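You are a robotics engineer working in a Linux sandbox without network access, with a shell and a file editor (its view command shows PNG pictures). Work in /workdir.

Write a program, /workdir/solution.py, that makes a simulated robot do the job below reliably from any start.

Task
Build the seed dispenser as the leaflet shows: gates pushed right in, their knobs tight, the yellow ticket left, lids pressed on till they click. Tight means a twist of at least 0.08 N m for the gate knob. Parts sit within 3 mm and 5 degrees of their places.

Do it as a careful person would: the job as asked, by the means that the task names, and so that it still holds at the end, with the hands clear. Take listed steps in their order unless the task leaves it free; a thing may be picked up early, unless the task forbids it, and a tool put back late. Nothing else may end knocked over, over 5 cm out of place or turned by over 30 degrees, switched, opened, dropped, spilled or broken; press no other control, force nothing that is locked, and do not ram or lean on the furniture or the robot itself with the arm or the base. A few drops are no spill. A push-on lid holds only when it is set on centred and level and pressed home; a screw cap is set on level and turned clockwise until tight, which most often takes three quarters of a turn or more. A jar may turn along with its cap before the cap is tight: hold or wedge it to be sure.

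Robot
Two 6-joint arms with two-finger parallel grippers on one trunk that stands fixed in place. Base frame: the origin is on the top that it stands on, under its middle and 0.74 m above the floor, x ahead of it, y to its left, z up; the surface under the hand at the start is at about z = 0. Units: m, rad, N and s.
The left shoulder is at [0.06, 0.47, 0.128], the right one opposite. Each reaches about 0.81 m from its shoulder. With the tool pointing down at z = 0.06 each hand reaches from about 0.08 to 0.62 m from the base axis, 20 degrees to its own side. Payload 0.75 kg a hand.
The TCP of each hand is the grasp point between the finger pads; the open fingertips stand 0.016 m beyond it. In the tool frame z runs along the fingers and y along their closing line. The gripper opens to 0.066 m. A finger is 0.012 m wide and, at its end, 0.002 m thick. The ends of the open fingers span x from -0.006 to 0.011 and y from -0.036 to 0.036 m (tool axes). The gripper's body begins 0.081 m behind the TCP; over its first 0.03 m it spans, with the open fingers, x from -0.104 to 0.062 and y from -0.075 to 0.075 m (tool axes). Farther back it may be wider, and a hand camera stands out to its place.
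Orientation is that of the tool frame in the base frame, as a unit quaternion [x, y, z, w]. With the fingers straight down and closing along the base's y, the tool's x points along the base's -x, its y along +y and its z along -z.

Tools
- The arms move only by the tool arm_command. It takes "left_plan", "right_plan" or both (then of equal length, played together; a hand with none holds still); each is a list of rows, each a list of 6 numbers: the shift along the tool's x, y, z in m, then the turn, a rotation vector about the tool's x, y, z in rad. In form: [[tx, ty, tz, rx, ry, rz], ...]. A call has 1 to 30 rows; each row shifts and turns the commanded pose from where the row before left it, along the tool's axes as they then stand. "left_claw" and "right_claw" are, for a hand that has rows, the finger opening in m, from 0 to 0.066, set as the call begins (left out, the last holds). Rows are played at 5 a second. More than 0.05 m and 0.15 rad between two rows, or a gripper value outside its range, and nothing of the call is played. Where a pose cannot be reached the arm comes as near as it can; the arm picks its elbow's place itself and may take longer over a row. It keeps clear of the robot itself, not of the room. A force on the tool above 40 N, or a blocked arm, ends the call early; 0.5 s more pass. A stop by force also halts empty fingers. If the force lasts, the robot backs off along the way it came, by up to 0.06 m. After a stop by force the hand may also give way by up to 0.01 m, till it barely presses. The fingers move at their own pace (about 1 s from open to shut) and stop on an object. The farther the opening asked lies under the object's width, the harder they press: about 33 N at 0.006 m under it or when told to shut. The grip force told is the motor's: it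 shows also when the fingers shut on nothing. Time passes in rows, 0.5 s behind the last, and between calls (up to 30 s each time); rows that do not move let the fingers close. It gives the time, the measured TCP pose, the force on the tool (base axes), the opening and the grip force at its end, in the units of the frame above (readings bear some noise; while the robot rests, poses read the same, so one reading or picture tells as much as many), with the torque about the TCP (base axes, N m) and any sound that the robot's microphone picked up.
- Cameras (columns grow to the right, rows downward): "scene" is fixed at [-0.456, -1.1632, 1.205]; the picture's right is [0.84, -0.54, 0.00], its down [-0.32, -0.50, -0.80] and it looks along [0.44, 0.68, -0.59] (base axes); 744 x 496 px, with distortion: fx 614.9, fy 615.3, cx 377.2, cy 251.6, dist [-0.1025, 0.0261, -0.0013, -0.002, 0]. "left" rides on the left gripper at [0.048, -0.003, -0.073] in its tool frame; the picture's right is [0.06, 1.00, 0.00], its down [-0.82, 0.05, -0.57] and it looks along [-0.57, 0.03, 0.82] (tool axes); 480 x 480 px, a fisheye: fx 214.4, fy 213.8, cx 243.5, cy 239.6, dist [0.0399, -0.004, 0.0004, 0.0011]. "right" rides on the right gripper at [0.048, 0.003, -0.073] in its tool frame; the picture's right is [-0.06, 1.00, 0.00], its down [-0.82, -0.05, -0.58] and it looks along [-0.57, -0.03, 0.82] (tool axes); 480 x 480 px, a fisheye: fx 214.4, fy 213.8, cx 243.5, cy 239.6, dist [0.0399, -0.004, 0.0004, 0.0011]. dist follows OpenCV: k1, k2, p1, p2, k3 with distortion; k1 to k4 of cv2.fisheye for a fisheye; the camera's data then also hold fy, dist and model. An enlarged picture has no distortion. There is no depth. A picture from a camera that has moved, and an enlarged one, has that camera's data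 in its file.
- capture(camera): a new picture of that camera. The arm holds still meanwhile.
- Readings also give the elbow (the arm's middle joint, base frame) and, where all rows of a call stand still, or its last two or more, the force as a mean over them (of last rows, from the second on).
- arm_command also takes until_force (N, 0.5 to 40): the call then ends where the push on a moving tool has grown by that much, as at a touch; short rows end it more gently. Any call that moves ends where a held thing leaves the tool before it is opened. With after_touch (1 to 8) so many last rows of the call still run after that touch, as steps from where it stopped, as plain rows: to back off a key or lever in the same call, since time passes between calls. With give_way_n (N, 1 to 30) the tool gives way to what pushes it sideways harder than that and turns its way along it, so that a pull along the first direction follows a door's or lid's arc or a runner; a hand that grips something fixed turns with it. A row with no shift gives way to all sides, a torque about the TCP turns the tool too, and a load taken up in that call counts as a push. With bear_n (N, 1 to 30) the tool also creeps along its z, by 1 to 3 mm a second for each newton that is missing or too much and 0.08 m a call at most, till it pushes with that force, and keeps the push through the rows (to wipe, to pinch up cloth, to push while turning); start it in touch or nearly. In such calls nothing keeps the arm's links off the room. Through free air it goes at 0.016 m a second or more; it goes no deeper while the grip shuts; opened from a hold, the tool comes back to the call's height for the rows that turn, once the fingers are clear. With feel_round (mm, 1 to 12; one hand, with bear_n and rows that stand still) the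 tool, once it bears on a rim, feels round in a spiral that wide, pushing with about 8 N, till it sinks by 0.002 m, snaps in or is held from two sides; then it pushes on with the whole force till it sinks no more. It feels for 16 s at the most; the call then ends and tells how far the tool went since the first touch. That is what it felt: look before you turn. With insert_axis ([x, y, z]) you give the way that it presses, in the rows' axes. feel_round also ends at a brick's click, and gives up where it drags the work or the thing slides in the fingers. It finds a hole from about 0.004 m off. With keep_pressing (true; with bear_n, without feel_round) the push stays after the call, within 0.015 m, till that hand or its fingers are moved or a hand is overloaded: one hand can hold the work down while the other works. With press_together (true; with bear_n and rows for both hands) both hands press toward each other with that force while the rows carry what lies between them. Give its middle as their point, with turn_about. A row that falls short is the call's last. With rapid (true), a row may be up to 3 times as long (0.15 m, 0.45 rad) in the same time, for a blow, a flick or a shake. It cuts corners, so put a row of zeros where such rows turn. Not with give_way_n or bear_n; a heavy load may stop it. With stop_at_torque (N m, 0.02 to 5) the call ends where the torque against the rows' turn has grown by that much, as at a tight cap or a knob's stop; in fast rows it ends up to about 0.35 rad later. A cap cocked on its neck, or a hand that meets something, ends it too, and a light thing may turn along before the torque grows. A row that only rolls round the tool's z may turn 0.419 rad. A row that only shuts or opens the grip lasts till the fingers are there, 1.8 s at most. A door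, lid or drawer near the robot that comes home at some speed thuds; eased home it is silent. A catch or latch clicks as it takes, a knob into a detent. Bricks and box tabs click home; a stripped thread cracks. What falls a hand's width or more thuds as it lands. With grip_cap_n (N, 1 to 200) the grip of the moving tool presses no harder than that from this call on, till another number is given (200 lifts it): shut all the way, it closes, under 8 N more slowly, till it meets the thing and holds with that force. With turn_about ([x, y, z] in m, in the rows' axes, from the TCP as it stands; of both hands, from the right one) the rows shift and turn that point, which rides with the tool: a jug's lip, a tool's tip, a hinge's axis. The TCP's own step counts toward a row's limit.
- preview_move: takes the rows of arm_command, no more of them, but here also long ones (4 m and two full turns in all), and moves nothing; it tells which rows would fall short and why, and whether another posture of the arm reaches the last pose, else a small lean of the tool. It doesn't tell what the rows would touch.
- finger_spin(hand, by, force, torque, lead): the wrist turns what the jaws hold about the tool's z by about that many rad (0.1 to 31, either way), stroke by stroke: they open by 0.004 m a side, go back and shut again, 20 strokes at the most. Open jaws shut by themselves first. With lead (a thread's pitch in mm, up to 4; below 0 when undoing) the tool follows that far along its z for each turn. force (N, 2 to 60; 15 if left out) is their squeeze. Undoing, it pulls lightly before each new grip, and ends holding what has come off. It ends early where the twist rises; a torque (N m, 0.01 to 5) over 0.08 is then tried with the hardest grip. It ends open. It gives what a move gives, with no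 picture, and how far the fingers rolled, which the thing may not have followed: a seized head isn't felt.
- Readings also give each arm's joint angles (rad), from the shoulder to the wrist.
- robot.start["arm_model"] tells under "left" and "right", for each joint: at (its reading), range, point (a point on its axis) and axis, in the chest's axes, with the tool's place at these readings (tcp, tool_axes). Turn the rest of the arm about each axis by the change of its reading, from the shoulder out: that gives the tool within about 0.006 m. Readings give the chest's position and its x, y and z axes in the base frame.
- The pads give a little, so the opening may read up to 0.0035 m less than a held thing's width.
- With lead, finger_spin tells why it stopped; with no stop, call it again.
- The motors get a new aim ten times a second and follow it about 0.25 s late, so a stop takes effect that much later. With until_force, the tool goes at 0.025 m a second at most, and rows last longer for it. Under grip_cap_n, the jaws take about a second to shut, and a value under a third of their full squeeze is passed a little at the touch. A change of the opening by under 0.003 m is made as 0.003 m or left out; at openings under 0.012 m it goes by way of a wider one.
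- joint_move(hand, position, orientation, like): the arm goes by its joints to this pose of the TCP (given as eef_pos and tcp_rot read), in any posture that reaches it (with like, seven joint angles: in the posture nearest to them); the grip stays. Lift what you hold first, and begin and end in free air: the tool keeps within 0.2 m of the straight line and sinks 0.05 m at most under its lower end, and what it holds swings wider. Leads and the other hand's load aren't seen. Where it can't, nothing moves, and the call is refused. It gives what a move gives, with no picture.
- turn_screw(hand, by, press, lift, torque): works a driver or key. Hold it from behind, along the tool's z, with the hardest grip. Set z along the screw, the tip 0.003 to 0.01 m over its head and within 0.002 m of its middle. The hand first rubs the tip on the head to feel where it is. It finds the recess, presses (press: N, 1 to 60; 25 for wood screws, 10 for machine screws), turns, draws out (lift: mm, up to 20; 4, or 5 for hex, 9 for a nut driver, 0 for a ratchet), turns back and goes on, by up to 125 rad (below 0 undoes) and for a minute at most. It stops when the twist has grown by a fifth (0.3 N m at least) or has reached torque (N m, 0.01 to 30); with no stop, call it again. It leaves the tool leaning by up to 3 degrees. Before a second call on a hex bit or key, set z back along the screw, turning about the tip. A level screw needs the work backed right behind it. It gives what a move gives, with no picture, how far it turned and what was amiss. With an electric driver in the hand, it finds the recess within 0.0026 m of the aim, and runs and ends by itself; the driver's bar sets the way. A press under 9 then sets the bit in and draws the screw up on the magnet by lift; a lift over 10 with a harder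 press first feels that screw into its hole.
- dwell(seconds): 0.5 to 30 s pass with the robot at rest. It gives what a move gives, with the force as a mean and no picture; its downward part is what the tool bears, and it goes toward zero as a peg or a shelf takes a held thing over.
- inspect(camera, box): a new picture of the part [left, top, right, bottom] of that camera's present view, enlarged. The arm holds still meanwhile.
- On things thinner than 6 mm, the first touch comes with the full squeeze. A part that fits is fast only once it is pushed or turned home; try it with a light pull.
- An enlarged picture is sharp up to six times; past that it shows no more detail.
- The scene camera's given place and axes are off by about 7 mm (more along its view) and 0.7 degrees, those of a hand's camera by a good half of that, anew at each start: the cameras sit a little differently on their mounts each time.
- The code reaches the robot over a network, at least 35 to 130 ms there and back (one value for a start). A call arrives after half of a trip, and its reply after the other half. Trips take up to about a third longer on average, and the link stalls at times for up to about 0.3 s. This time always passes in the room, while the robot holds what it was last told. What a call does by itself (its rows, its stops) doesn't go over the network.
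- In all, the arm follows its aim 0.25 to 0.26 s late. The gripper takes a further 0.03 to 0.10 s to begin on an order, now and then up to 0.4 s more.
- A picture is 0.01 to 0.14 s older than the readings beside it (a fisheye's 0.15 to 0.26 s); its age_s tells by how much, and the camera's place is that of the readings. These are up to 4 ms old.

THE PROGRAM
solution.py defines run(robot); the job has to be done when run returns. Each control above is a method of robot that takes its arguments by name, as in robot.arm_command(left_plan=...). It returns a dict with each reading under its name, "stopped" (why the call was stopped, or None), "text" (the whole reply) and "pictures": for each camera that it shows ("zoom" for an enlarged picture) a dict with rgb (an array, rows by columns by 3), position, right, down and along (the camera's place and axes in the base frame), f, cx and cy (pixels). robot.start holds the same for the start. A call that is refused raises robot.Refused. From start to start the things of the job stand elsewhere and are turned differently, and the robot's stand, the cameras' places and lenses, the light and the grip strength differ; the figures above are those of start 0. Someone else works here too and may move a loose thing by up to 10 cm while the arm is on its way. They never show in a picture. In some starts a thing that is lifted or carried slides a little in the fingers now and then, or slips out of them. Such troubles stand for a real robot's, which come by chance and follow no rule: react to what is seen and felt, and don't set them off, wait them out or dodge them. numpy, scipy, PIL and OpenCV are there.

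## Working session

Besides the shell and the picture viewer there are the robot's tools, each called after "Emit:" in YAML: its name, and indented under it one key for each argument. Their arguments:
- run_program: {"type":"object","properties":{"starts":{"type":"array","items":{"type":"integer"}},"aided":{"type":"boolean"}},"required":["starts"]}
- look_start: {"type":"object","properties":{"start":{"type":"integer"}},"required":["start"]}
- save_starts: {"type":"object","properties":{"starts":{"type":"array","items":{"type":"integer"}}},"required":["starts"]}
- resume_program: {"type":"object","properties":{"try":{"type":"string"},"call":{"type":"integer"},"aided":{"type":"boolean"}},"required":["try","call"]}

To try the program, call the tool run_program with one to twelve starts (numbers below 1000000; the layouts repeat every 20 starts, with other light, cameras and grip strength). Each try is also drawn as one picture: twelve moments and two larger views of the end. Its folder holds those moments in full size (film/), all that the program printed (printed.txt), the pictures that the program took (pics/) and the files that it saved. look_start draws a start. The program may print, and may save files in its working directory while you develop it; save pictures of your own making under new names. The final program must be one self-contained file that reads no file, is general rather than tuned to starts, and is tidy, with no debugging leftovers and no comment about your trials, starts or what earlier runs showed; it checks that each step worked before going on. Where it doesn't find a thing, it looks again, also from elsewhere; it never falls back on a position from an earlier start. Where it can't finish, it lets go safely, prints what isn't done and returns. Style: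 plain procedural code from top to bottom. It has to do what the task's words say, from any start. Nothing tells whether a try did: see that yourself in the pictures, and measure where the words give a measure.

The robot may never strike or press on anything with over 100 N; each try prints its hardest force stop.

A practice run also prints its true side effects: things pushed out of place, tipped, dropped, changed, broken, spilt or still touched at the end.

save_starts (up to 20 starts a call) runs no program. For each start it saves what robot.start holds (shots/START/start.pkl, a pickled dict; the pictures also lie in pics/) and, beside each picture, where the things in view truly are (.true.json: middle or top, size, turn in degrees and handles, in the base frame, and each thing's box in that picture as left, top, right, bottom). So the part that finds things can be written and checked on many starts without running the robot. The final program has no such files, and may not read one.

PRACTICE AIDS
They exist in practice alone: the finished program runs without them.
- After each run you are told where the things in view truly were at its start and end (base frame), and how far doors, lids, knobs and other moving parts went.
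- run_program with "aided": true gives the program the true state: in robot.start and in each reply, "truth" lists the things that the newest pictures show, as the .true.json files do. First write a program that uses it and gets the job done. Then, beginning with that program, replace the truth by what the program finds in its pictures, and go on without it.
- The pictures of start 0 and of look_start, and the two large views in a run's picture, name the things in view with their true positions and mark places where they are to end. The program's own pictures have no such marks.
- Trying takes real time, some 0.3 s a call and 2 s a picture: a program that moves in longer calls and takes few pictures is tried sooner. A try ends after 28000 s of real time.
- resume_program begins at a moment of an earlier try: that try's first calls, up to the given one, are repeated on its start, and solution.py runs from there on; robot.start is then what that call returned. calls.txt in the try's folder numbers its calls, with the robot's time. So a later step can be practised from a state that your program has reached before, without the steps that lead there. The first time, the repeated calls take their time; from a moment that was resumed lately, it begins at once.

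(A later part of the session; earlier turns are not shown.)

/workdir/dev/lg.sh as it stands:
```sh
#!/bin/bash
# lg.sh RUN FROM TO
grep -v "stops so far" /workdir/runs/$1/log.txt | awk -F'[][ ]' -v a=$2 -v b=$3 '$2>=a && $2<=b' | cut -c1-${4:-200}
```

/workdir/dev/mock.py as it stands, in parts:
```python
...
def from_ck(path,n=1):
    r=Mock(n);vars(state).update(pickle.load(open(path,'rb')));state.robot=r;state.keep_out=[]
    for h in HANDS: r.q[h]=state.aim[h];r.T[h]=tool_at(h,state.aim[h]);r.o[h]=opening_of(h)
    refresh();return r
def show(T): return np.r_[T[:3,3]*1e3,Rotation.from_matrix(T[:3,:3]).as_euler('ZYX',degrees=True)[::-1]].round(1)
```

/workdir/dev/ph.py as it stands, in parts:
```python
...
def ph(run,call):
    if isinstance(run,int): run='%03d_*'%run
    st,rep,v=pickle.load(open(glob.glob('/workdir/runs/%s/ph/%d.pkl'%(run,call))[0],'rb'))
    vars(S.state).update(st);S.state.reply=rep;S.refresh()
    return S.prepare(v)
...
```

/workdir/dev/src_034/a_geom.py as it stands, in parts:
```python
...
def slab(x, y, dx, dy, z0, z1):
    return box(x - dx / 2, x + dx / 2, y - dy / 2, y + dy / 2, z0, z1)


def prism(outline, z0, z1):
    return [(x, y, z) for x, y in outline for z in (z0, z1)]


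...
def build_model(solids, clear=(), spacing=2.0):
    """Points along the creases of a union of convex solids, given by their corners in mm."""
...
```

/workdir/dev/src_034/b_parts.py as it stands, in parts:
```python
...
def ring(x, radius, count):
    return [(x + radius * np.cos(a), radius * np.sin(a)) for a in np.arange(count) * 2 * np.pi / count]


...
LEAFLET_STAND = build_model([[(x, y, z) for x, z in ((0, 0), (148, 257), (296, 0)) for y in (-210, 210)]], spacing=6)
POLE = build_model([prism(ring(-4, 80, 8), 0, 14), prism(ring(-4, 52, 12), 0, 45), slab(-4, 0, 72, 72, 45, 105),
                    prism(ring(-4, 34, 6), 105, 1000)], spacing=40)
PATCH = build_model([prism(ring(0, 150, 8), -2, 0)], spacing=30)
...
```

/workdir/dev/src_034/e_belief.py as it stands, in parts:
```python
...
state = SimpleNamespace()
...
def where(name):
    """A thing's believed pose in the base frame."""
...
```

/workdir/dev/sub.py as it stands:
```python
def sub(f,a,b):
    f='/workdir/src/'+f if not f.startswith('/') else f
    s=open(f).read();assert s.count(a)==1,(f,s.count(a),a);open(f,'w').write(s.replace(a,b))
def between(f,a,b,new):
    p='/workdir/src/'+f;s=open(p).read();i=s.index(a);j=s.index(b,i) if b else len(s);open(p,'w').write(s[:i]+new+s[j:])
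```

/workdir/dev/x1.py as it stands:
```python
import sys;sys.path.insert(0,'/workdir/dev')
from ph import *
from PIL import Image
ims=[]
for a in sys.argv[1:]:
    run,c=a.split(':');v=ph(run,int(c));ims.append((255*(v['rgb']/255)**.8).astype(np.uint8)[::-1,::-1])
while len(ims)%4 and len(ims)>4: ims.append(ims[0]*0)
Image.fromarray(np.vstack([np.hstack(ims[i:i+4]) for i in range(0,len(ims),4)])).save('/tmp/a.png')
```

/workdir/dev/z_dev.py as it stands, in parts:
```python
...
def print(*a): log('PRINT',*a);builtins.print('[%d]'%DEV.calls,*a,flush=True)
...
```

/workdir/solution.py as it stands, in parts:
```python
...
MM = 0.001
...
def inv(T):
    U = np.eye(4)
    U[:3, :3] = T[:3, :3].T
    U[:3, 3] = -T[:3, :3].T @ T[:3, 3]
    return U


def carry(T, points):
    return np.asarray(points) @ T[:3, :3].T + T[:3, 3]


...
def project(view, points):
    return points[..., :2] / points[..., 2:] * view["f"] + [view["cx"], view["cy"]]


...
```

```bash
cd /workdir; dev/lg.sh 034_start0 40 90 220 | grep -v accept | head -50; echo; dev/lg.sh 034_start11 40 90 220 | grep -v accept| head -40; dev/lg.sh 034_start11 286 400 220 | grep -v accept| grep -n "SEARCH.*lid\|SEARCH.*knob" | tail -5; python - <<'EOF'
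import sys,glob;sys.path.insert(0,'/workdir/dev')
from mock import *
for run in ('034_start0','034_start11'):
    f=sorted(glob.glob('/workdir/runs/%s/ck/*.pkl'%run),key=lambda p:int(p.split('/')[-1][:-4]))
    f=f[0] if run.endswith('t0') else f[2]
    from_ck(f);print(f,{n:tuple(show(where(n))[[0,1,5]].round()) for n in state.things if state.parent[n] is None})
EOF
```

```text
[42 56s]   guesses ['0.60/0.60@384,158,0', '0.51/0.51@384,154,-2', '0.48/0.48@379,142,0', '0.46/0.46@385,158,5', '0.45/0.45@386,160,-4', '0.40/0.40@379,155,-4']
[44 60s]   guesses ['0.72/0.72@524,10,-3', '0.61/0.61@527,11,-2', '0.45/0.45@544,13,2', '0.45/0.45@546,37,-2', '0.44/0.44@537,37,-5', '0.41/0.41@538,2,2']
[46 64s]   guesses ['0.61/0.61@310,3,-7', '0.61/0.61@302,-79,9', '0.41/0.41@406,-103,-2', '0.32/0.32@362,16,-3', '0.28/0.28@416,23,16', '0.27/0.27@405,-65,16']
[48 64s] SEARCH ['spout 1', 'spout 2'] [316. -67.   0.] left []
[50 67s]   guesses ['0.58/0.58@402,-103,-2', '0.47/0.47@412,-10,4', '0.30/0.30@404,-78,-3', '0.29/0.29@417,-4,-10', '0.29/0.29@405,-62,-2', '0.28/0.28@410,-48,-4']
[52 67s] SEARCH ['hopper 1', 'hopper 2'] [423. -69.   0.] left []
[54 70s]   guesses ['0.51/0.51@407,-234,15', '0.34/0.34@410,-234,22', '0.30/0.30@446,-223,15', '0.29/0.29@367,-245,15', '0.25/0.25@425,-227,17', '0.24/0.24@370,-250,21']
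[55 70s] SEARCH ['rack'] [ 383. -209.    0.] left []
[57 75s]   guesses ['0.68/0.68@162,-68,10', '0.68/0.68@162,-68,11', '0.65/0.65@186,44,-8', '0.44/0.44@185,42,-1', '0.33/0.33@192,74,-11', '0.28/0.28@140,-73,13']
[59 75s] SEARCH ['lid 1', 'lid 2'] [163.   2.   0.] left []
[61 78s]   guesses ['0.69/0.69@223,-176,0', '0.66/0.66@223,-176,-7', '0.38/0.24@288,-43,-7']
[63 78s] SEARCH ['knob 1', 'knob 2'] [164. -98.   0.] left ['knob 2']
[65 82s]   guesses []
[65 82s] SEARCH ['knob 2'] [164. -98.   0.] left ['knob 2']
[67 86s]   guesses []
[67 86s] SEARCH ['knob 2'] [ 34. -98.   0.] left ['knob 2']
[69 89s]   guesses []
[69 89s] SEARCH ['knob 2'] [ 164. -228.    0.] left ['knob 2']
[71 94s]   guesses []
[71 94s] SEARCH ['knob 2'] [164.  32.   0.] left ['knob 2']
[73 97s]   guesses ['0.63/0.28@413,-48,20', '0.63/0.28@413,-48,-10', '0.26/0.26@265,-33,0', '0.26/0.26@265,-33,-29', '0.26/0.26@265,-33,30', '0.73/0.19@298,-45,19']
[73 97s] SEARCH ['knob 2'] [294. -98.   0.] left ['knob 2']
[75 102s]   guesses ['0.17/0.17@131,-124,-19', '0.16/0.16@131,-124,10', '0.10/0.10@-84,-157,-30', '0.10/0.10@-84,-157,0', '0.10/0.10@-84,-157,29', '0.09/0.09@4,-112,-19']
[75 102s] SEARCH ['knob 2'] [  34. -228.    0.] left ['knob 2']
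[77 107s]   guesses ['0.23/0.23@85,-86,0', '0.23/0.23@85,-86,30', '0.23/0.23@85,-86,-29']
[77 107s] SEARCH ['knob 2'] [34. 32.  0.] left ['knob 2']
[79 111s]   guesses ['0.33/0.33@395,-138,-20', '0.33/0.33@395,-138,9', '0.26/0.26@384,-143,-19', '0.26/0.26@384,-143,10']
[79 111s] SEARCH ['knob 2'] [ 294. -228.    0.] left ['knob 2']
[81 115s]   NO MATCH #91 l ['rack', 'ticket 1'] (np.float64(0.33), 701)
[81 115s]   guesses ['0.87/0.16@306,-31,-30', '0.87/0.16@306,-31,0', '0.87/0.16@306,-31,29', '0.00/0.00@340,-7,-29', '0.00/0.00@340,-7,30', '0.00/0.00@340,-7,0']
[81 115s] SEARCH ['knob 2'] [294.  32.   0.] left ['knob 2']
[83 118s]   guesses ['0.13/0.13@101,-409,-8', '0.13/0.13@101,-409,21', '0.10/0.10@63,-395,9', '0.10/0.10@63,-395,-20', '0.09/0.09@79,-402,-19', '0.09/0.09@79,-402,10']
[83 118s] SEARCH ['knob 2'] [ 164. -358.    0.] left ['knob 2']
[85 122s]   guesses ['0.21/0.21@274,233,19', '0.21/0.21@274,233,-10', '0.18/0.18@206,89,19', '0.18/0.18@206,89,-10', '0.14/0.14@198,162,-9', '0.14/0.14@198,162,20']
[85 122s] SEARCH ['knob 2'] [164. 162.   0.] left ['knob 2']
[87 126s]   guesses ['0.37/0.37@382,-56,-9', '0.37/0.37@382,-56,20', '0.31/0.31@466,-106,-20', '0.31/0.31@466,-106,9', '0.19/0.19@492,-188,9', '0.19/0.19@492,-188,-20']
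[89 126s] SEARCH ['knob 2'] [424. -98.   0.] left ['knob 2']

[42 58s]   guesses ['0.57/0.57@356,155,-8', '0.56/0.56@358,157,-6', '0.55/0.55@354,151,-7', '0.51/0.51@363,171,-8', '0.44/0.44@364,179,-8', '0.37/0.37@350,124,-5']
[44 63s]   guesses ['0.85/0.85@521,-49,-3', '0.85/0.85@521,-49,-3', '0.81/0.81@520,-48,-4', '0.67/0.67@530,-50,-1', '0.51/0.51@515,-144,-3', '0.40/0.40@527,37,-3']
[46 66s]   guesses ['0.65/0.65@309,-11,-10', '0.62/0.62@302,-89,-1', '0.34/0.34@417,-99,4', '0.32/0.32@304,-44,-4', '0.31/0.31@305,-57,-8', '0.28/0.28@416,-58,20']
[48 66s] SEARCH ['spout 1', 'spout 2'] [308. -77.   0.] left []
[50 69s]   guesses ['0.59/0.59@416,-98,0', '0.46/0.46@424,-17,7', '0.27/0.27@422,-72,6', '0.27/0.27@426,-41,4', '0.20/0.20@407,-188,25', '0.15/0.15@410,-135,13']
[52 69s] SEARCH ['hopper 1', 'hopper 2'] [417. -78.   0.] left []
[54 73s]   guesses ['0.53/0.53@372,-214,25', '0.41/0.41@373,-215,20', '0.35/0.35@335,-231,25', '0.31/0.31@392,-204,26', '0.31/0.31@410,-195,25', '0.28/0.28@377,-218,37']
[55 73s] SEARCH ['rack'] [ 379. -216.    0.] left []
[57 78s]   guesses ['0.66/0.66@182,24,3', '0.46/0.46@180,21,-4', '0.46/0.46@180,21,10', '0.29/0.29@182,48,-3', '0.25/0.25@157,48,0', '0.24/0.24@184,-10,3']
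[58 78s] SEARCH ['lid 1', 'lid 2'] [159.  -7.   0.] left ['lid 2']
[60 82s]   guesses ['0.20/0.20@247,25,90', '0.20/0.20@247,23,-89', '0.19/0.19@248,31,-90', '0.18/0.18@118,62,83', '0.14/0.14@253,30,10', '0.12/0.12@244,35,-75']
[60 82s] SEARCH ['lid 2'] [159.  -7.   0.] left ['lid 2']
[62 86s]   guesses ['0.20/0.20@114,63,-91', '0.20/0.20@114,63,88', '0.19/0.19@93,113,85', '0.13/0.05@10,112,-53', '0.00/0.00@-25,110,84', '0.00/0.00@-18,113,-59']
[62 86s] SEARCH ['lid 2'] [29. -7.  0.] left ['lid 2']
[64 90s]   guesses ['0.21/0.21@177,-33,-6', '0.20/0.20@188,-43,-85', '0.20/0.20@190,-42,89', '0.19/0.19@214,-39,-78', '0.16/0.16@164,-43,86', '0.13/0.13@235,-57,-40']
[64 90s] SEARCH ['lid 2'] [ 159. -137.    0.] left ['lid 2']
[66 95s]   NO MATCH #69 l ['rack', 'ticket 1'] (np.float64(0.24), 665)
[66 95s]   guesses ['0.19/0.19@252,32,-91', '0.19/0.19@252,32,88', '0.19/0.19@224,233,87', '0.19/0.19@224,233,-92', '0.17/0.17@212,234,-92', '0.11/0.11@252,26,71']
[66 95s] SEARCH ['lid 2'] [159. 123.   0.] left ['lid 2']
[68 98s]   guesses ['0.19/0.19@247,30,92', '0.19/0.19@247,30,-87', '0.14/0.14@246,25,-82', '0.14/0.14@254,35,7', '0.12/0.12@248,5,80', '0.14/0.12@354,16,-68']
[68 98s] SEARCH ['lid 2'] [289.  -7.   0.] left ['lid 2']
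[70 105s]   guesses ['0.10/0.10@151,-30,-6', '0.10/0.10@117,-17,-72', '0.09/0.09@130,-15,-59', '0.07/0.07@133,-128,-28', '0.07/0.07@147,-125,59', '0.07/0.07@134,-145,60']
[70 105s] SEARCH ['lid 2'] [  29. -137.    0.] left ['lid 2']
[72 108s]   guesses ['0.32/0.32@103,5,3', '0.21/0.21@110,58,-89', '0.21/0.21@110,58,90', '0.21/0.21@112,0,-82', '0.19/0.19@94,128,89', '0.18/0.18@94,128,-90']
[72 108s] SEARCH ['lid 2'] [ 29. 123.   0.] left ['lid 2']
[74 112s]   guesses ['0.20/0.20@343,-146,-62', '0.18/0.18@356,-149,25', '0.18/0.18@310,-161,-66', '0.17/0.17@358,-51,90', '0.16/0.16@328,-163,25', '0.12/0.12@342,-157,23']
[74 112s] SEARCH ['lid 2'] [ 289. -137.    0.] left ['lid 2']
[76 117s]   NO MATCH #87 l ['rack', 'ticket 1'] (np.float64(0.29), 463)
[76 117s]   guesses ['0.28/0.28@231,233,-87', '0.28/0.28@231,233,92', '0.18/0.18@253,43,3', '0.18/0.18@245,34,88', '0.18/0.18@245,34,-91', '0.13/0.13@249,36,15']
[76 117s] SEARCH ['lid 2'] [289. 123.   0.] left ['lid 2']
[78 121s]   guesses ['0.17/0.17@50,-339,0', '0.17/0.17@146,-375,-44', '0.16/0.16@59,-339,0', '0.15/0.15@41,-330,90', '0.15/0.15@41,-330,-89', '0.12/0.12@70,-330,-89']
[78 121s] SEARCH ['lid 2'] [ 159. -267.    0.] left ['lid 2']
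[80 124s]   guesses ['0.22/0.22@189,238,-92', '0.22/0.22@189,238,87', '0.21/0.21@204,238,-91', '0.20/0.20@210,238,89', '0.19/0.19@224,237,89', '0.12/0.12@197,246,-3']
[80 124s] SEARCH ['lid 2'] [159. 253.   0.] left ['lid 2']
[82 129s]   guesses ['0.36/0.36@452,64,7', '0.35/0.35@466,66,7', '0.33/0.33@460,45,-82', '0.25/0.25@505,51,-83', '0.19/0.19@507,53,90', '0.19/0.19@446,44,94']
[82 129s] SEARCH ['lid 2'] [419.  -7.   0.] left ['lid 2']
[84 134s]   NO MATCH #102 r ['foot'] (0.0, 0)
[84 134s]   NO MATCH #104 r ['pan'] (0.0, 0)
[84 134s]   guesses ['0.25/0.25@-71,-376,90', '0.25/0.25@-72,-376,-89', '0.21/0.21@-62,-385,0', '0.20/0.20@56,-339,0', '0.19/0.19@38,-330,90', '0.18/0.18@47,-330,90']
[84 134s] SEARCH ['lid 2'] [  29. -267.    0.] left ['lid 2']
77:[377 719s] SEARCH ['lid 2'] [420. 386.   0.] left ['lid 2']
79:[379 722s] SEARCH ['lid 2'] [ 550. -264.    0.] left ['lid 2']
81:[381 727s] SEARCH ['lid 2'] [550. 256.   0.] left ['lid 2']
83:[384 734s] SEARCH ['lid 2'] [160. 516.   0.] left []
85:[388 739s] SEARCH ['knob 1', 'knob 2'] [ 161. -104.    0.] left []
[0] /workdir/runs/034_start0/ck/161.pkl {'foot': (np.float64(365.0), np.float64(152.0), np.float64(0.0)), 'pan': (np.float64(366.0), np.float64(330.0), np.float64(93.0)), 'bracket': (np.float64(215.0), np.float64(330.0), np.float64(6.0)), 'grid': (np.float64(530.0), np.float64(313.0), np.float64(1.0)), 'block': (np.float64(347.0), np.float64(506.0), np.float64(-0.0)), 'gate 1': (np.float64(204.0), np.float64(195.0), np.float64(-0.0)), 'gate 2': (np.float64(208.0), np.float64(120.0), np.float64(-11.0)), 'spout 1': (np.float64(309.0), np.float64(3.0), np.float64(-9.0)), 'spout 2': (np.float64(301.0), np.float64(-81.0), np.float64(10.0)), 'hopper 1': (np.float64(404.0), np.float64(-104.0), np.float64(-2.0)), 'hopper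 2': (np.float64(413.0), np.float64(-11.0), np.float64(4.0)), 'rack': (np.float64(412.0), np.float64(-234.0), np.float64(16.0)), 'lid 1': (np.float64(160.0), np.float64(-70.0), np.float64(11.0)), 'lid 2': (np.float64(184.0), np.float64(43.0), np.float64(-9.0)), 'knob 1': (np.float64(222.0), np.float64(-178.0), np.float64(-0.0))}
[0] /workdir/runs/034_start11/ck/390.pkl {'foot': (np.float64(361.0), np.float64(146.0), np.float64(-4.0)), 'pan': (np.float64(364.0), np.float64(348.0), np.float64(86.0)), 'bracket': (np.float64(216.0), np.float64(373.0), np.float64(-3.0)), 'grid': (np.float64(566.0), np.float64(274.0), np.float64(8.0)), 'block': (np.float64(412.0), np.float64(488.0), np.float64(38.0)), 'gate 1': (np.float64(208.0), np.float64(175.0), np.float64(4.0)), 'gate 2': (np.float64(210.0), np.float64(98.0), np.float64(-10.0)), 'spout 1': (np.float64(312.0), np.float64(-9.0), np.float64(-10.0)), 'spout 2': (np.float64(306.0), np.float64(-87.0), np.float64(-1.0)), 'hopper 1': (np.float64(418.0), np.float64(-96.0), np.float64(-0.0)), 'hopper 2': (np.float64(425.0), np.float64(-15.0), np.float64(8.0)), 'rack': (np.float64(378.0), np.float64(-211.0), np.float64(26.0)), 'lid 1': (np.float64(180.0), np.float64(22.0), np.float64(3.0)), 'lid 2': (np.float64(48.0), np.float64(438.0), np.float64(-73.0)), 'knob 1': (np.float64(203.0), np.float64(-60.0), np.float64(-5.0)), 'knob 2': (np.float64(151.0), np.float64(-148.0), np.float64(5.0))}
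```

View /workdir/start0/pics/000_scene.png

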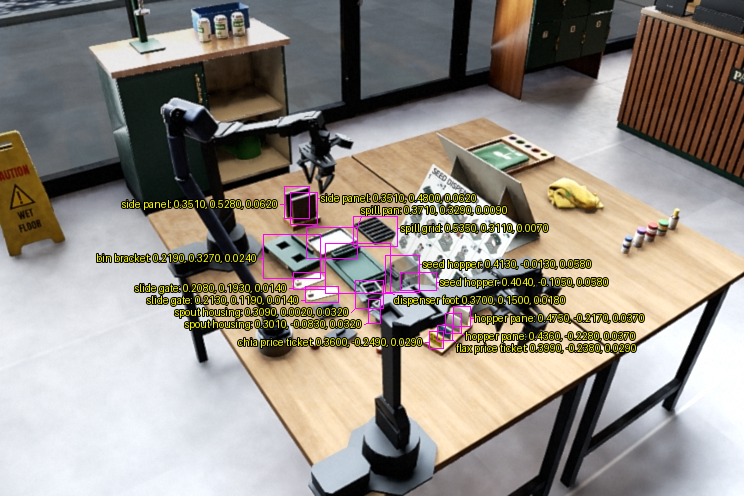

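```bash
cd /workdir; python dev/x1.py 034_start0:61 034_start0:65 034_start11:57 034_start11:60; grep -h "lid 1\|knob 1" runs/032_start20/log.txt runs/032_start31/log.txt | grep -v "accept\|LOOK\|ENTER" | head -12 | cut -c1-200; grep -h "GRASP.*\(lid\|knob\)" runs/032_start20/log.txt runs/032_start31/log.txt | cut -c1-150; cat dev/ph.py
```

```text
[59 72s] SEARCH ['lid 1', 'lid 2'] [164.   0.   0.] left []
[63 76s] SEARCH ['knob 1', 'knob 2'] [ 165. -100.    0.] left []
[498 626s] GRASP left knob 1 grip [-4.  0. 11.] yaw 0 tilt 0 [ 81. -68.   0.   0.  -0.  10.]
[509 640s] CHECKPOINT holding knob 1 call 509 real 948 cpu 53
[593 795s]   SHIFTED knob 1 [-0.1  0.1  0.1 -0.3 -1.3  6.9]
[593 795s]   SITS knob 1 True () proud 0.4 go 0.1 aside [-0.1  0.1  0. ] turn [-0.3 -1.3  7.6]
[593 795s] STEP knob 1
[732 1017s] CHECKPOINT done knob 1 call 732 real 1620 cpu 63
[1054 1475s] GRASP left lid 1 grip [ 0.  0. 18.] yaw 0 tilt 20 [183.  42.   0.  -0.  -0.  -9.]
[1067 1494s] CHECKPOINT holding lid 1 call 1067 real 2429 cpu 126
[1097 1534s]   SITS lid 1 True () proud 1.6 go 1.2 aside [0.  0.1 0. ] turn [ 0.9 -0.  -0.2]
[1097 1534s] STEP lid 1
[498 626s] GRASP left knob 1 grip [-4.  0. 11.] yaw 0 tilt 0 [ 81. -68.   0.   0.  -0.  10.]
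[595 801s] GRASP right knob 2 grip [-4.  0. 11.] yaw 0 tilt 0 [ 223. -178.    0.    0.   -0.   -0.]
[618 830s] GRASP left knob 2 grip [-4.  0. 11.] yaw 0 tilt 0 [239. -24.   0.  -0.  -0.   0.]
[1054 1475s] GRASP left lid 1 grip [ 0.  0. 18.] yaw 0 tilt 20 [183.  42.   0.  -0.  -0.  -9.]
[1098 1541s] GRASP left lid 2 grip [ 0.  0. 17.] yaw 0 tilt 0 [160. -72.  -0.  -0.   0.  11.]
[442 582s] GRASP left knob 1 grip [-4.  0. 11.] yaw 0 tilt 0 [203. -59.   0.   0.  -0.  -5.]
[557 764s] GRASP right knob 2 grip [-4.  0. 11.] yaw 0 tilt 0 [ 152. -147.    0.    0.   -0.    5.]
[581 795s] GRASP left knob 2 grip [-4.  0. 11.] yaw 0 tilt 0 [239. -24.   0.   0.  -0.  -0.]
[1015 1444s] GRASP left lid 1 grip [ 0.  0. 18.] yaw 0 tilt 20 [181.  24.   0.   0.  -0.   3.]
[1058 1512s] GRASP left lid 2 grip [ 0.  0. 17.] yaw 0 tilt 0 [81. 65. -0. -0.  0. -1.]
[1068 1529s] GRASP left lid 2 grip [ 0.  0. 18.] yaw 0 tilt 10 [ 16. 120.  -0.   0.   0.   5.]
import sys,pickle,glob
sys.path.insert(0,'/workdir');sys.path.insert(0,'/workdir/dev')
import numpy as np
import solution as S
def ph(run,call):
    if isinstance(run,int): run='%03d_*'%run
    st,rep,v=pickle.load(open(glob.glob('/workdir/runs/%s/ph/%d.pkl'%(run,call))[0],'rb'))
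    vars(S.state).update(st);S.state.reply=rep;S.refresh()
    return S.prepare(v)
def ob(run,call,name):
    v=ph(run,call);return [v,S.inv(S.where(v['hand']+' camera'))@S.where(name)]
```

View /tmp/a.png

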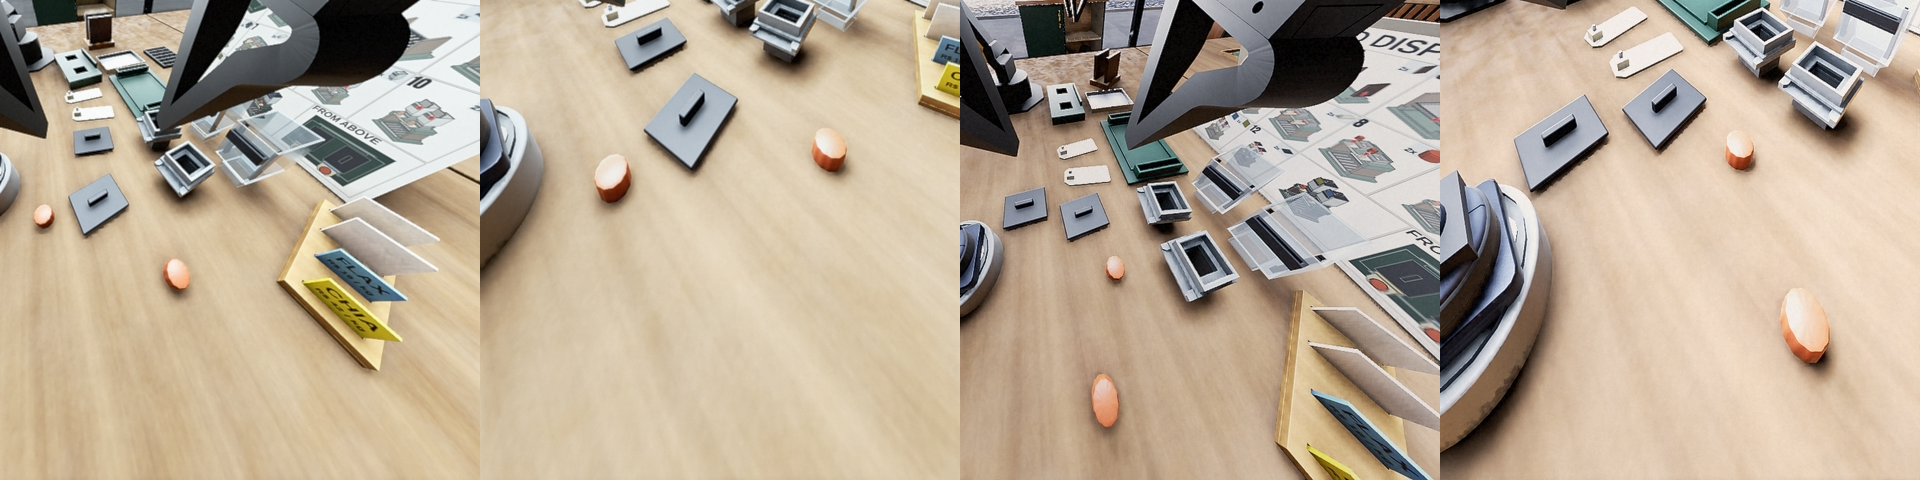

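```bash
cd /workdir; grep -n "POLE" dev/src_033/b_parts.py; cat > /tmp/w/pole.py <<'EOF'
import sys;sys.path.insert(0,'/workdir/dev')
from ph import *
from solution import *
from PIL import Image
ims=[]
for run,c in (('034_start11',60),('034_start11',62),('034_start11',72)):
    v=ph(run,c);im=cv2.resize((255*(v['rgb']/255)**.8).astype(np.uint8),None,fx=1.3,fy=1.3);back=inv(where(v['hand']+' camera'))
    for r,z,col in ((52,0,(255,0,0)),(60,0,(0,255,0)),(70,0,(0,0,255)),(52,20,(255,0,255)),(60,20,(0,255,255))):
        P=np.array([(x,y,z) for x,y in ring(-4,r,200)])*MM;X=carry(back,P)
        for u,w in project(v,X[X[:,2]>.02])*1.3:
            if 0<u<620 and 0<w<620: cv2.circle(im,(int(u),int(w)),1,col,-1)
    ims.append(im[::-1,::-1])
Image.fromarray(np.hstack(ims)).save('/tmp/a.png')
EOF
python /tmp/w/pole.py
```

```text
64:POLE = build_model([prism(ring(-4, 52, 12), 0, 45), slab(-4, 0, 72, 72, 45, 105), prism(ring(-4, 34, 6), 105, 1000)], spacing=40)
```

View /tmp/a.png

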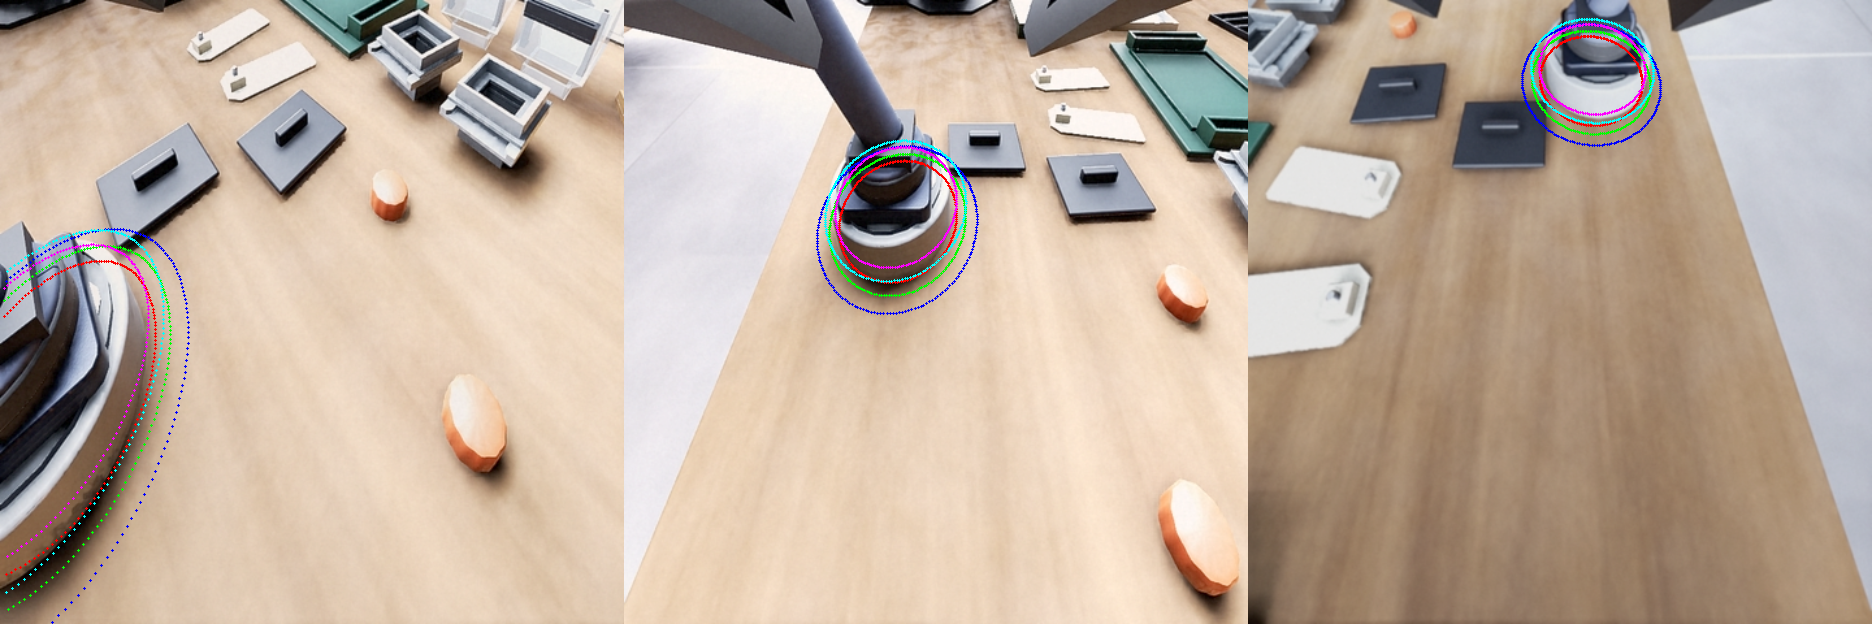

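```bash
cd /workdir; python - <<'EOF'
import sys;sys.path.insert(0,'/workdir/dev')
from sub import *
sub('b_parts.py','''POLE = build_model([prism(ring(-4, 80, 8), 0, 14), prism(ring(-4, 52, 12), 0, 45), slab(-4, 0, 72, 72, 45, 105),
                    prism(ring(-4, 34, 6), 105, 1000)], spacing=40)''','''POLE = build_model([prism(ring(-4, 52, 12), 0, 45), slab(-4, 0, 72, 72, 45, 105), prism(ring(-4, 34, 6), 105, 1000)], spacing=40)''')
EOF
cat > dev/rec.sh <<'EOF'
#!/bin/bash
# rec.sh RUN FROM TO : recovery digest
/workdir/dev/lg.sh $1 ${2:-0} ${3:-9999} 400 | grep "PRINT Tr\|FOUND\|TRUTH\|GRASP\|PUT\|MAKE\|CHECKPOINT done\|  opening" | sed -e 's/PRINT Trouble://; s/ [0-9]*s\]/]/; s/  */ /g; s/\. / /g; s/\.\]/]/g; s/CHECKPOINT//; s/call.*//; s/, .size.: [^]]*\]//; s/centre/c/; s/ grip [0-9.]*$//' | tr -d "'{}" | cut -c1-${4:-150}
EOF
chmod +x dev/rec.sh; for s in 8 9 10; do echo == $s; dev/rec.sh 034_start$s 205 | head -48; done
```

```text
== 8
[216]  done bracket 0 
[217] GRASP left spout 2 grip [ 0 0 61] yaw 0 tilt 30 [370 -42 -0 0 -0 4]
[229] opening 47.9
[238] forced drop of spout 2.
[257] FOUND spout 2 [ 275 -118 24 18 85 119]
[258] TRUTH spout 2 [269 -87 32] [c: [0.264, -0.088, 0.031], yaw: 10.0, tilt: 44]
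[258] GRASP right spout 1 grip [ 0 0 59] yaw 0 tilt 0 [ 373 -130 0 0 -0 5]
[260] the spout is not where it was.
[272] FOUND spout 1 [ 375 -139 0 -0 -0 24]
[273] TRUTH spout 1 [ 370 -141 32] [c: [0.372, -0.139, 0.032], yaw: -66.0, tilt: 0]
[274] GRASP left spout 1 grip [ 0 0 61] yaw -90 tilt 40 [ 375 -139 0 -0 -0 24]
[285] opening 47.9
[294] forced drop of spout 1.
[309] FOUND spout 1 [342 -58 27 -89 -0 33]
[310] TRUTH spout 1 [320 -35 28] [c: [0.321, -0.034, 0.028], yaw: -55.0, tilt: 90]
[311] GRASP left spout 1 grip [ 0 0 61] yaw -90 tilt 60 [342 -58 27 -89 -0 33]
[321] opening 47.9
[323] PUT left spout 1 [ 157 76 0 0 0 -120]
[334] GRASP left spout 1 grip [ 0 0 60] yaw 0 tilt 20 [ 157 74 -0 0 0 -120]
[344] opening 47.9
[380]  done spout -1 
[381] GRASP left spout 2 grip [ 0 0 61] yaw 0 tilt 50 [ 274 -118 24 18 85 119]
[383] the spout is not where it was.
[396] FOUND spout 2 [255 -50 21 2 -67 98]
[397] TRUTH spout 2 [261 -81 29] [c: [0.264, -0.088, 0.031], yaw: 10.0, tilt: 44]
[397] GRASP right spout 2 grip [ 0 0 61] yaw -180 tilt 30 [255 -50 21 2 -67 98]
[402] the spout is not where it was.
[418] FOUND spout 2 [256 -51 22 2 -68 98]
[419] TRUTH spout 2 [261 -82 30] [c: [0.264, -0.088, 0.031], yaw: 10.0, tilt: 44]
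[419] GRASP right spout 2 grip [ 0 0 61] yaw -180 tilt 30 [256 -51 22 2 -68 98]
[422] the spout is not where it was.
[440] FOUND spout 2 [ 270 -119 17 -6 75 94]
[441] TRUTH spout 2 [265 -89 30] [c: [0.264, -0.088, 0.031], yaw: 10.0, tilt: 44]
[442] GRASP left spout 2 grip [ 0 0 61] yaw 0 tilt 40 [ 270 -119 17 -6 75 94]
[444] the spout is not where it was.
[463] FOUND spout 2 [ 276 -115 20 9 -68 -90]
[464] TRUTH spout 2 [271 -84 27] [c: [0.264, -0.088, 0.031], yaw: 10.0, tilt: 44]
[465] GRASP left spout 2 grip [ 0 0 59] yaw 0 tilt 0 [ 276 -115 20 9 -68 -90]
[468] the spout is not where it was.
[488] FOUND spout 2 [ 275 -117 27 -2 -69 -78]
[489] TRUTH spout 2 [270 -86 34] [c: [0.264, -0.088, 0.031], yaw: 10.0, tilt: 44]
[490] GRASP left spout 2 grip [ 0 0 59] yaw 0 tilt 0 [ 275 -117 27 -2 -69 -78]
[493] the spout is not where it was.
[517] FOUND spout 2 [258 -59 4 -1 -46 100]
[518] TRUTH spout 2 [262 -85 23] [c: [0.264, -0.088, 0.031], yaw: 10.0, tilt: 44]
[518] GRASP right spout 2 grip [ 0 0 60] yaw 0 tilt 20 [258 -59 4 -1 -46 100]
[529] the fingers missed the spout.
== 9
[208] opening 47.8
[217] forced drop of spout 2.
[233] FOUND spout 2 [345 55 29 -80 -12 31]
[234] TRUTH spout 2 [323 79 33] [c: [0.321, 0.076, 0.033], yaw: -110.0, tilt: 80]
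[234] GRASP left spout 1 grip [ 0 0 61] yaw 0 tilt 40 [362 -93 0 0 -0 -9]
[236] the spout is not where it was.
[249] FOUND spout 1 [351 -20 0 -0 0 -11]
[250] TRUTH spout 1 [346 -19 32] [c: [0.344, -0.022, 0.032], yaw: -101.0, tilt: 0]
[251] GRASP left spout 1 grip [ 0 0 60] yaw 0 tilt 10 [351 -20 0 -0 0 -11]
[263] opening 47.8
[272] forced drop of spout 1.
[303] FOUND spout 1 [ 576 -151 38 -3 -52 -172]
[304] TRUTH spout 1 [ 604 -149 54] [c: [0.321, -0.199, 0.038], yaw: 93.0, tilt: 110]
[305] GRASP left spout 2 grip [ 0 0 61] yaw -90 tilt 60 [345 54 29 -80 -13 31]
[316] opening 47.8
[318] the spout doesnt show in the hand.
[322] PUT left spout 2 [340 15 0 0 0 -90]
[332] GRASP left spout 2 grip [ 0 0 60] yaw 0 tilt 10 [341 13 -0 -0 0 -92]
[334] the spout is not where it was.
[348] FOUND spout 2 [355 13 0 -0 0 -92]
[349] TRUTH spout 2 [355 18 32] [c: [0.353, 0.015, 0.032], yaw: 177.0, tilt: 0]
[349] GRASP left spout 2 grip [ 0 0 60] yaw 0 tilt 10 [355 13 0 -0 0 -92]
[361] opening 47.8
[397]  done spout -1 
[398] GRASP right spout 1 grip [ 0 0 43] yaw -180 tilt 80 [ 576 -151 38 -3 -52 -172]
[400] the spout is not where it was.
[412] FOUND spout 1 [ 584 -191 32 97 89 103]
[413] TRUTH spout 1 [ 616 -188 37] [c: [0.321, -0.199, 0.038], yaw: 93.0, tilt: 110]
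[413] MAKE ROOM spout 1
[413] no hand can take the spout.
[425] FOUND spout 1 [ 589 -192 26 58 88 64]
[426] TRUTH spout 1 [ 620 -189 32] [c: [0.321, -0.199, 0.038], yaw: 93.0, tilt: 110]
[426] MAKE ROOM spout 1
[426] no hand can take the spout.
[442] FOUND spout 1 [ 603 -196 73 164 -0 95]
[443] TRUTH spout 1 [ 612 -200 42] [c: [0.321, -0.199, 0.038], yaw: 93.0, tilt: 110]
[443] GRASP right spout 1 grip [ 0 0 17] yaw -90 tilt 170 [ 603 -196 73 164 -0 95]
[445] the spout is not where it was.
[459] FOUND spout 1 [ 589 -188 52 -93 1 -83]
[460] TRUTH spout 1 [ 620 -180 51] [c: [0.321, -0.199, 0.038], yaw: 93.0, tilt: 110]
[460] GRASP right spout 1 grip [ 0 0 17] yaw 90 tilt 110 [ 589 -188 52 -93 1 -83]
[465] the spout is not where it was.
[479] FOUND spout 1 [ 603 -195 63 -157 -0 -86]
[480] TRUTH spout 1 [ 614 -189 34] [c: [0.321, -0.199, 0.038], yaw: 93.0, tilt: 110]
[480] MAKE ROOM spout 1
[480] no hand can take the spout.
[502] FOUND spout 1 [ 597 -156 40 4 -62 178]
[503] TRUTH spout 1 [ 628 -155 50] [c: [0.321, -0.199, 0.038], yaw: 93.0, tilt: 110]
== 10
[212] forced drop of spout 2.
[226] FOUND spout 2 [359 17 17 -1 74 -92]
[227] TRUTH spout 2 [358 -13 30] [c: [0.361, -0.009, 0.031], yaw: 180.0, tilt: 74]
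[228] GRASP left spout 1 grip [ 0 0 60] yaw -90 tilt 20 [311 -99 -0 0 -0 -1]
[230] the spout is not where it was.
[243] FOUND spout 1 [ 313 -115 0 -0 0 12]
[244] TRUTH spout 1 [ 308 -116 32] [c: [0.313, -0.112, 0.032], yaw: -77.0, tilt: 0]
[245] GRASP left spout 1 grip [ 0 0 61] yaw -90 tilt 30 [ 313 -115 0 -0 0 12]
[255] opening 48.0
[261] the left arm cant reach where it has to.
[272] FOUND spout 1 [324 -85 17 -0 -73 177]
[273] TRUTH spout 1 [356 -87 22] [c: [0.358, -0.081, 0.031], yaw: -92.0, tilt: 74]
[273] GRASP right spout 1 grip [ 0 0 18] yaw -180 tilt 90 [324 -85 17 -0 -73 177]
[285] the fingers missed the spout.
[293] GRASP right spout 1 grip [ 0 0 18] yaw -180 tilt 90 [325 -85 17 -0 -73 178]
[305] the fingers missed the spout.
[313] GRASP right spout 1 grip [ 0 0 18] yaw -180 tilt 90 [325 -87 17 -0 -72 178]
[325] the fingers missed the spout.
[333] GRASP right spout 1 grip [ 0 0 18] yaw -180 tilt 90 [325 -88 17 -0 -72 178]
[343] the fingers missed the spout.
```

```bash
cd /workdir; for s in 8 9 10; do echo $s: $(ls runs/034_start$s/ph | sed 's/.pkl//' | sort -n | awk '$1>220 && $1<310' | tr '\n' ' '); done; dev/lg.sh 034_start10 262 273 260 | grep "STRAY\|second\|CONF"; dev/lg.sh 034_start8 240 258 260 | grep "STRAY\|second\|CONF"; dev/lg.sh 034_start9 273 304 200 | grep "STRAY\|CONF"
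```

```text
8: 221 231 247 249 251 253 255 257 260 268 270 272 276 278 287 305 307 309
9: 228 231 233 236 245 247 249 253 255 265 283 285 287 289 291 293 296 299 301 303 307 309
10: 222 224 226 230 239 241 243 247 249 257 268 270 272 275 277 295 297
[268 419s] STRAY spout 1 [305. -85.   9.] 0.12 0 ['0.53/0.53 [325. -84.  18.  28.  72.  27.]', '0.53/0.53 [324. -84.  19. -78.   8. -90.]', '0.52/0.52 [324. -84.  19.  78.  -8.  90.]', '0.52/0.52 [ 328.  -84.   21.  -22.  -66. -160.]']
[270 429s] STRAY spout 1 [355. -86.   9.] 0.025 0 ['0.61/0.61 [325. -85.  18.  -2. -72. 179.]', '0.56/0.56 [322. -86.  20.   1.  77.  -2.]', '0.54/0.54 [325. -85.  18.  72.  -1.  87.]', '0.50/0.50 [322. -86.  21. -75.   0. -93.]']
[272 439s]     second 0.44/0.44 n=362 [324. -85.  17.  -0. -73. 177.]
[272 439s]     second 0.47/0.47 n=392 [324. -85.  17.  -0.  74.  -3.]
[272 439s]     second 0.40/0.40 n=369 [323. -85.  18.  73.   0.  86.]
[272 439s]     second 0.39/0.39 n=361 [323. -85.  18. -74.   1. -93.]
[272 439s]     second 0.37/0.37 n=400 [321. -86.  21.  79.   2.  86.]
[272 439s]     second 0.28/0.28 n=365 [312. -88.  33.  75.  -0.  88.]
[272 439s]     second 0.30/0.30 n=365 [314. -87.  28.  -8.  81. -11.]
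[272 439s]     second 0.29/0.29 n=397 [313. -85.  29. -80.  -2. -94.]
[272 439s]     second 0.30/0.30 n=362 [315. -85.  31. -79.   1. -92.]
[272 439s]     second 0.30/0.30 n=357 [ 315.  -85.   31.   -4.  -79. -178.]
[272 439s] CONFIRM True
[247 310s] STRAY spout 2 [313. -42.   3.] 0.12 0 ['0.43/0.43 [ 257.  -57.   32.  -88.   -1. -170.]', '0.41/0.41 [ 270. -104.   64. -176.   -3.    8.]', '0.41/0.41 [258. -58.  12.  -4. -63. 104.]', '0.40/0.40 [264. -56.  31.  88.   1.   9.]']
[249 321s] STRAY spout 2 [268. -87.   3.] 0.025 0 ['0.53/0.53 [ 266. -116.   26.   11.  -72.  -92.]', '0.47/0.47 [ 261. -120.   31.  -75.   -3.    9.]', '0.45/0.45 [ 266. -117.   23.  -76.   -5.    8.]', '0.43/0.43 [ 267. -117.   23.   76.    2. -171.]']
[251 331s]     second 0.23/0.23 n=500 [ 266. -117.   25.    7.  -75.  -88.]
[251 331s]     second 0.20/0.20 n=606 [ 259. -119.   32.  -76.   -2.    9.]
[251 331s]     second 0.19/0.19 n=605 [ 267. -117.   25.  -75.   -3.    8.]
[251 331s]     second 0.25/0.25 n=500 [ 267. -117.   24.   75.    1. -171.]
[251 331s]     second 0.23/0.23 n=416 [ 263. -119.   32.   76.   -5. -170.]
[251 331s]     second 0.19/0.19 n=361 [ 263.  -95.   65.  174.    4. -171.]
[251 331s]     second 0.20/0.20 n=468 [ 266. -119.   27.  -24.   84.   76.]
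[251 331s]     second 0.19/0.19 n=526 [259. -56.  24.  -4. -65. 103.]
[251 331s]     second 0.20/0.20 n=400 [265. -99.  84. 180.   5. -81.]
[251 331s]     second 0.17/0.17 n=359 [ 258.  -97.   78. -177.    4.  -81.]
[251 331s] CONFIRM False
[253 336s] STRAY spout 2 [313. -42.   3.] 0.12 1 ['0.44/0.44 [ 250.  -59.   29.  -86.    1. -169.]', '0.42/0.42 [251. -59.  29.  86.  -1.  11.]', '0.40/0.40 [257. -59.  12.  -6. -63. 106.]', '0.38/0.38 [ 263. -117.   26.   23.  -72. -110.]']
[255 348s] STRAY spout 2 [261. -89.   3.] 0.025 1 ['0.40/0.40 [ 277. -118.   20.  -16.   83.   83.]', '0.40/0.40 [ 275. -117.   24.   83.    3. -171.]', '0.38/0.38 [ 276. -117.   24.  -83.   -2.    9.]', '0.36/0.36 [ 266. -125.   39.   84.    3. -170.]']
[257 359s]     second 0.35/0.35 n=430 [ 274. -118.   24.   19.   85.  119.]
[257 359s]     second 0.30/0.30 n=404 [ 274. -118.   24.   86.   -1. -169.]
[257 359s]     second 0.30/0.30 n=403 [ 274. -118.   24.  -85.    2.   11.]
[257 359s]     second 0.29/0.29 n=406 [ 271. -123.   40.   81.   -2. -168.]
[257 359s]     second 0.32/0.32 n=449 [ 266. -123.   39.  -81.    1.   11.]
[257 359s]     second 0.40/0.40 n=666 [255. -56.  20.   3. -56.  99.]
[257 359s]     second 0.32/0.32 n=439 [ 271.  -96.   69.  172.   -1. -169.]
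[257 359s]     second 0.39/0.39 n=473 [ 268. -120.   26.   15.   87.  115.]
[257 359s]     second 0.13/0.13 n=675 [232. -77.  16.  78.  -8.  75.]
[257 359s]     second 0.36/0.36 n=643 [263. -97.  -7.  -1.   4. -79.]
[257 359s] CONFIRM True
[283 398s] STRAY spout 1 [333. -44. -10.] 0.12 0 []
[285 408s] STRAY spout 1 [333. -44. -10.] 0.12 1 []
[287 419s] STRAY spout 1 [203. -44. -10.] 0.12 0 []
[289 428s] STRAY spout 1 [ 333. -174.  -10.] 0.12 0 ['0.52/0.52 [ 351. -195.   45.   93.    2.  -86.]', '0.52/0.52 [ 352. -194.   35.   92.    2.  -86.]', '0.49/0.49 [ 352. -194.   35.  -92.   -2.   9
[291 438s] STRAY spout 1 [ 319. -192.  -10.] 0.025 1 ['0.36/0.36 [ 295. -206.   20.   -4.  -65. -172.]', '0.35/0.35 [ 313. -197.   41.   -6.  -58. -169.]', '0.34/0.34 [ 285. -214.   34.    2.  -57. -1
[293 449s] CONFIRM False
[296 459s] STRAY spout 1 [333.  86. -10.] 0.12 0 []
[299 474s] STRAY spout 1 [463. -44. -10.] 0.12 0 ['0.28/0.28 [ 596. -140.   76.  179.    6.   10.]', '0.27/0.27 [ 520. -172.   22.  -79.    3.  -83.]', '0.27/0.27 [ 590. -140.    9.    5.   -3.   13.]
[301 483s] STRAY spout 1 [ 588. -142.  -10.] 0.025 1 ['0.49/0.49 [ 581. -154.   37.   -5.  -59. -169.]', '0.47/0.47 [ 582. -154.   48.   81.   -1.   96.]', '0.44/0.44 [ 586. -153.   30.   -4.  -59. -1
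[303 494s] CONFIRM True
```

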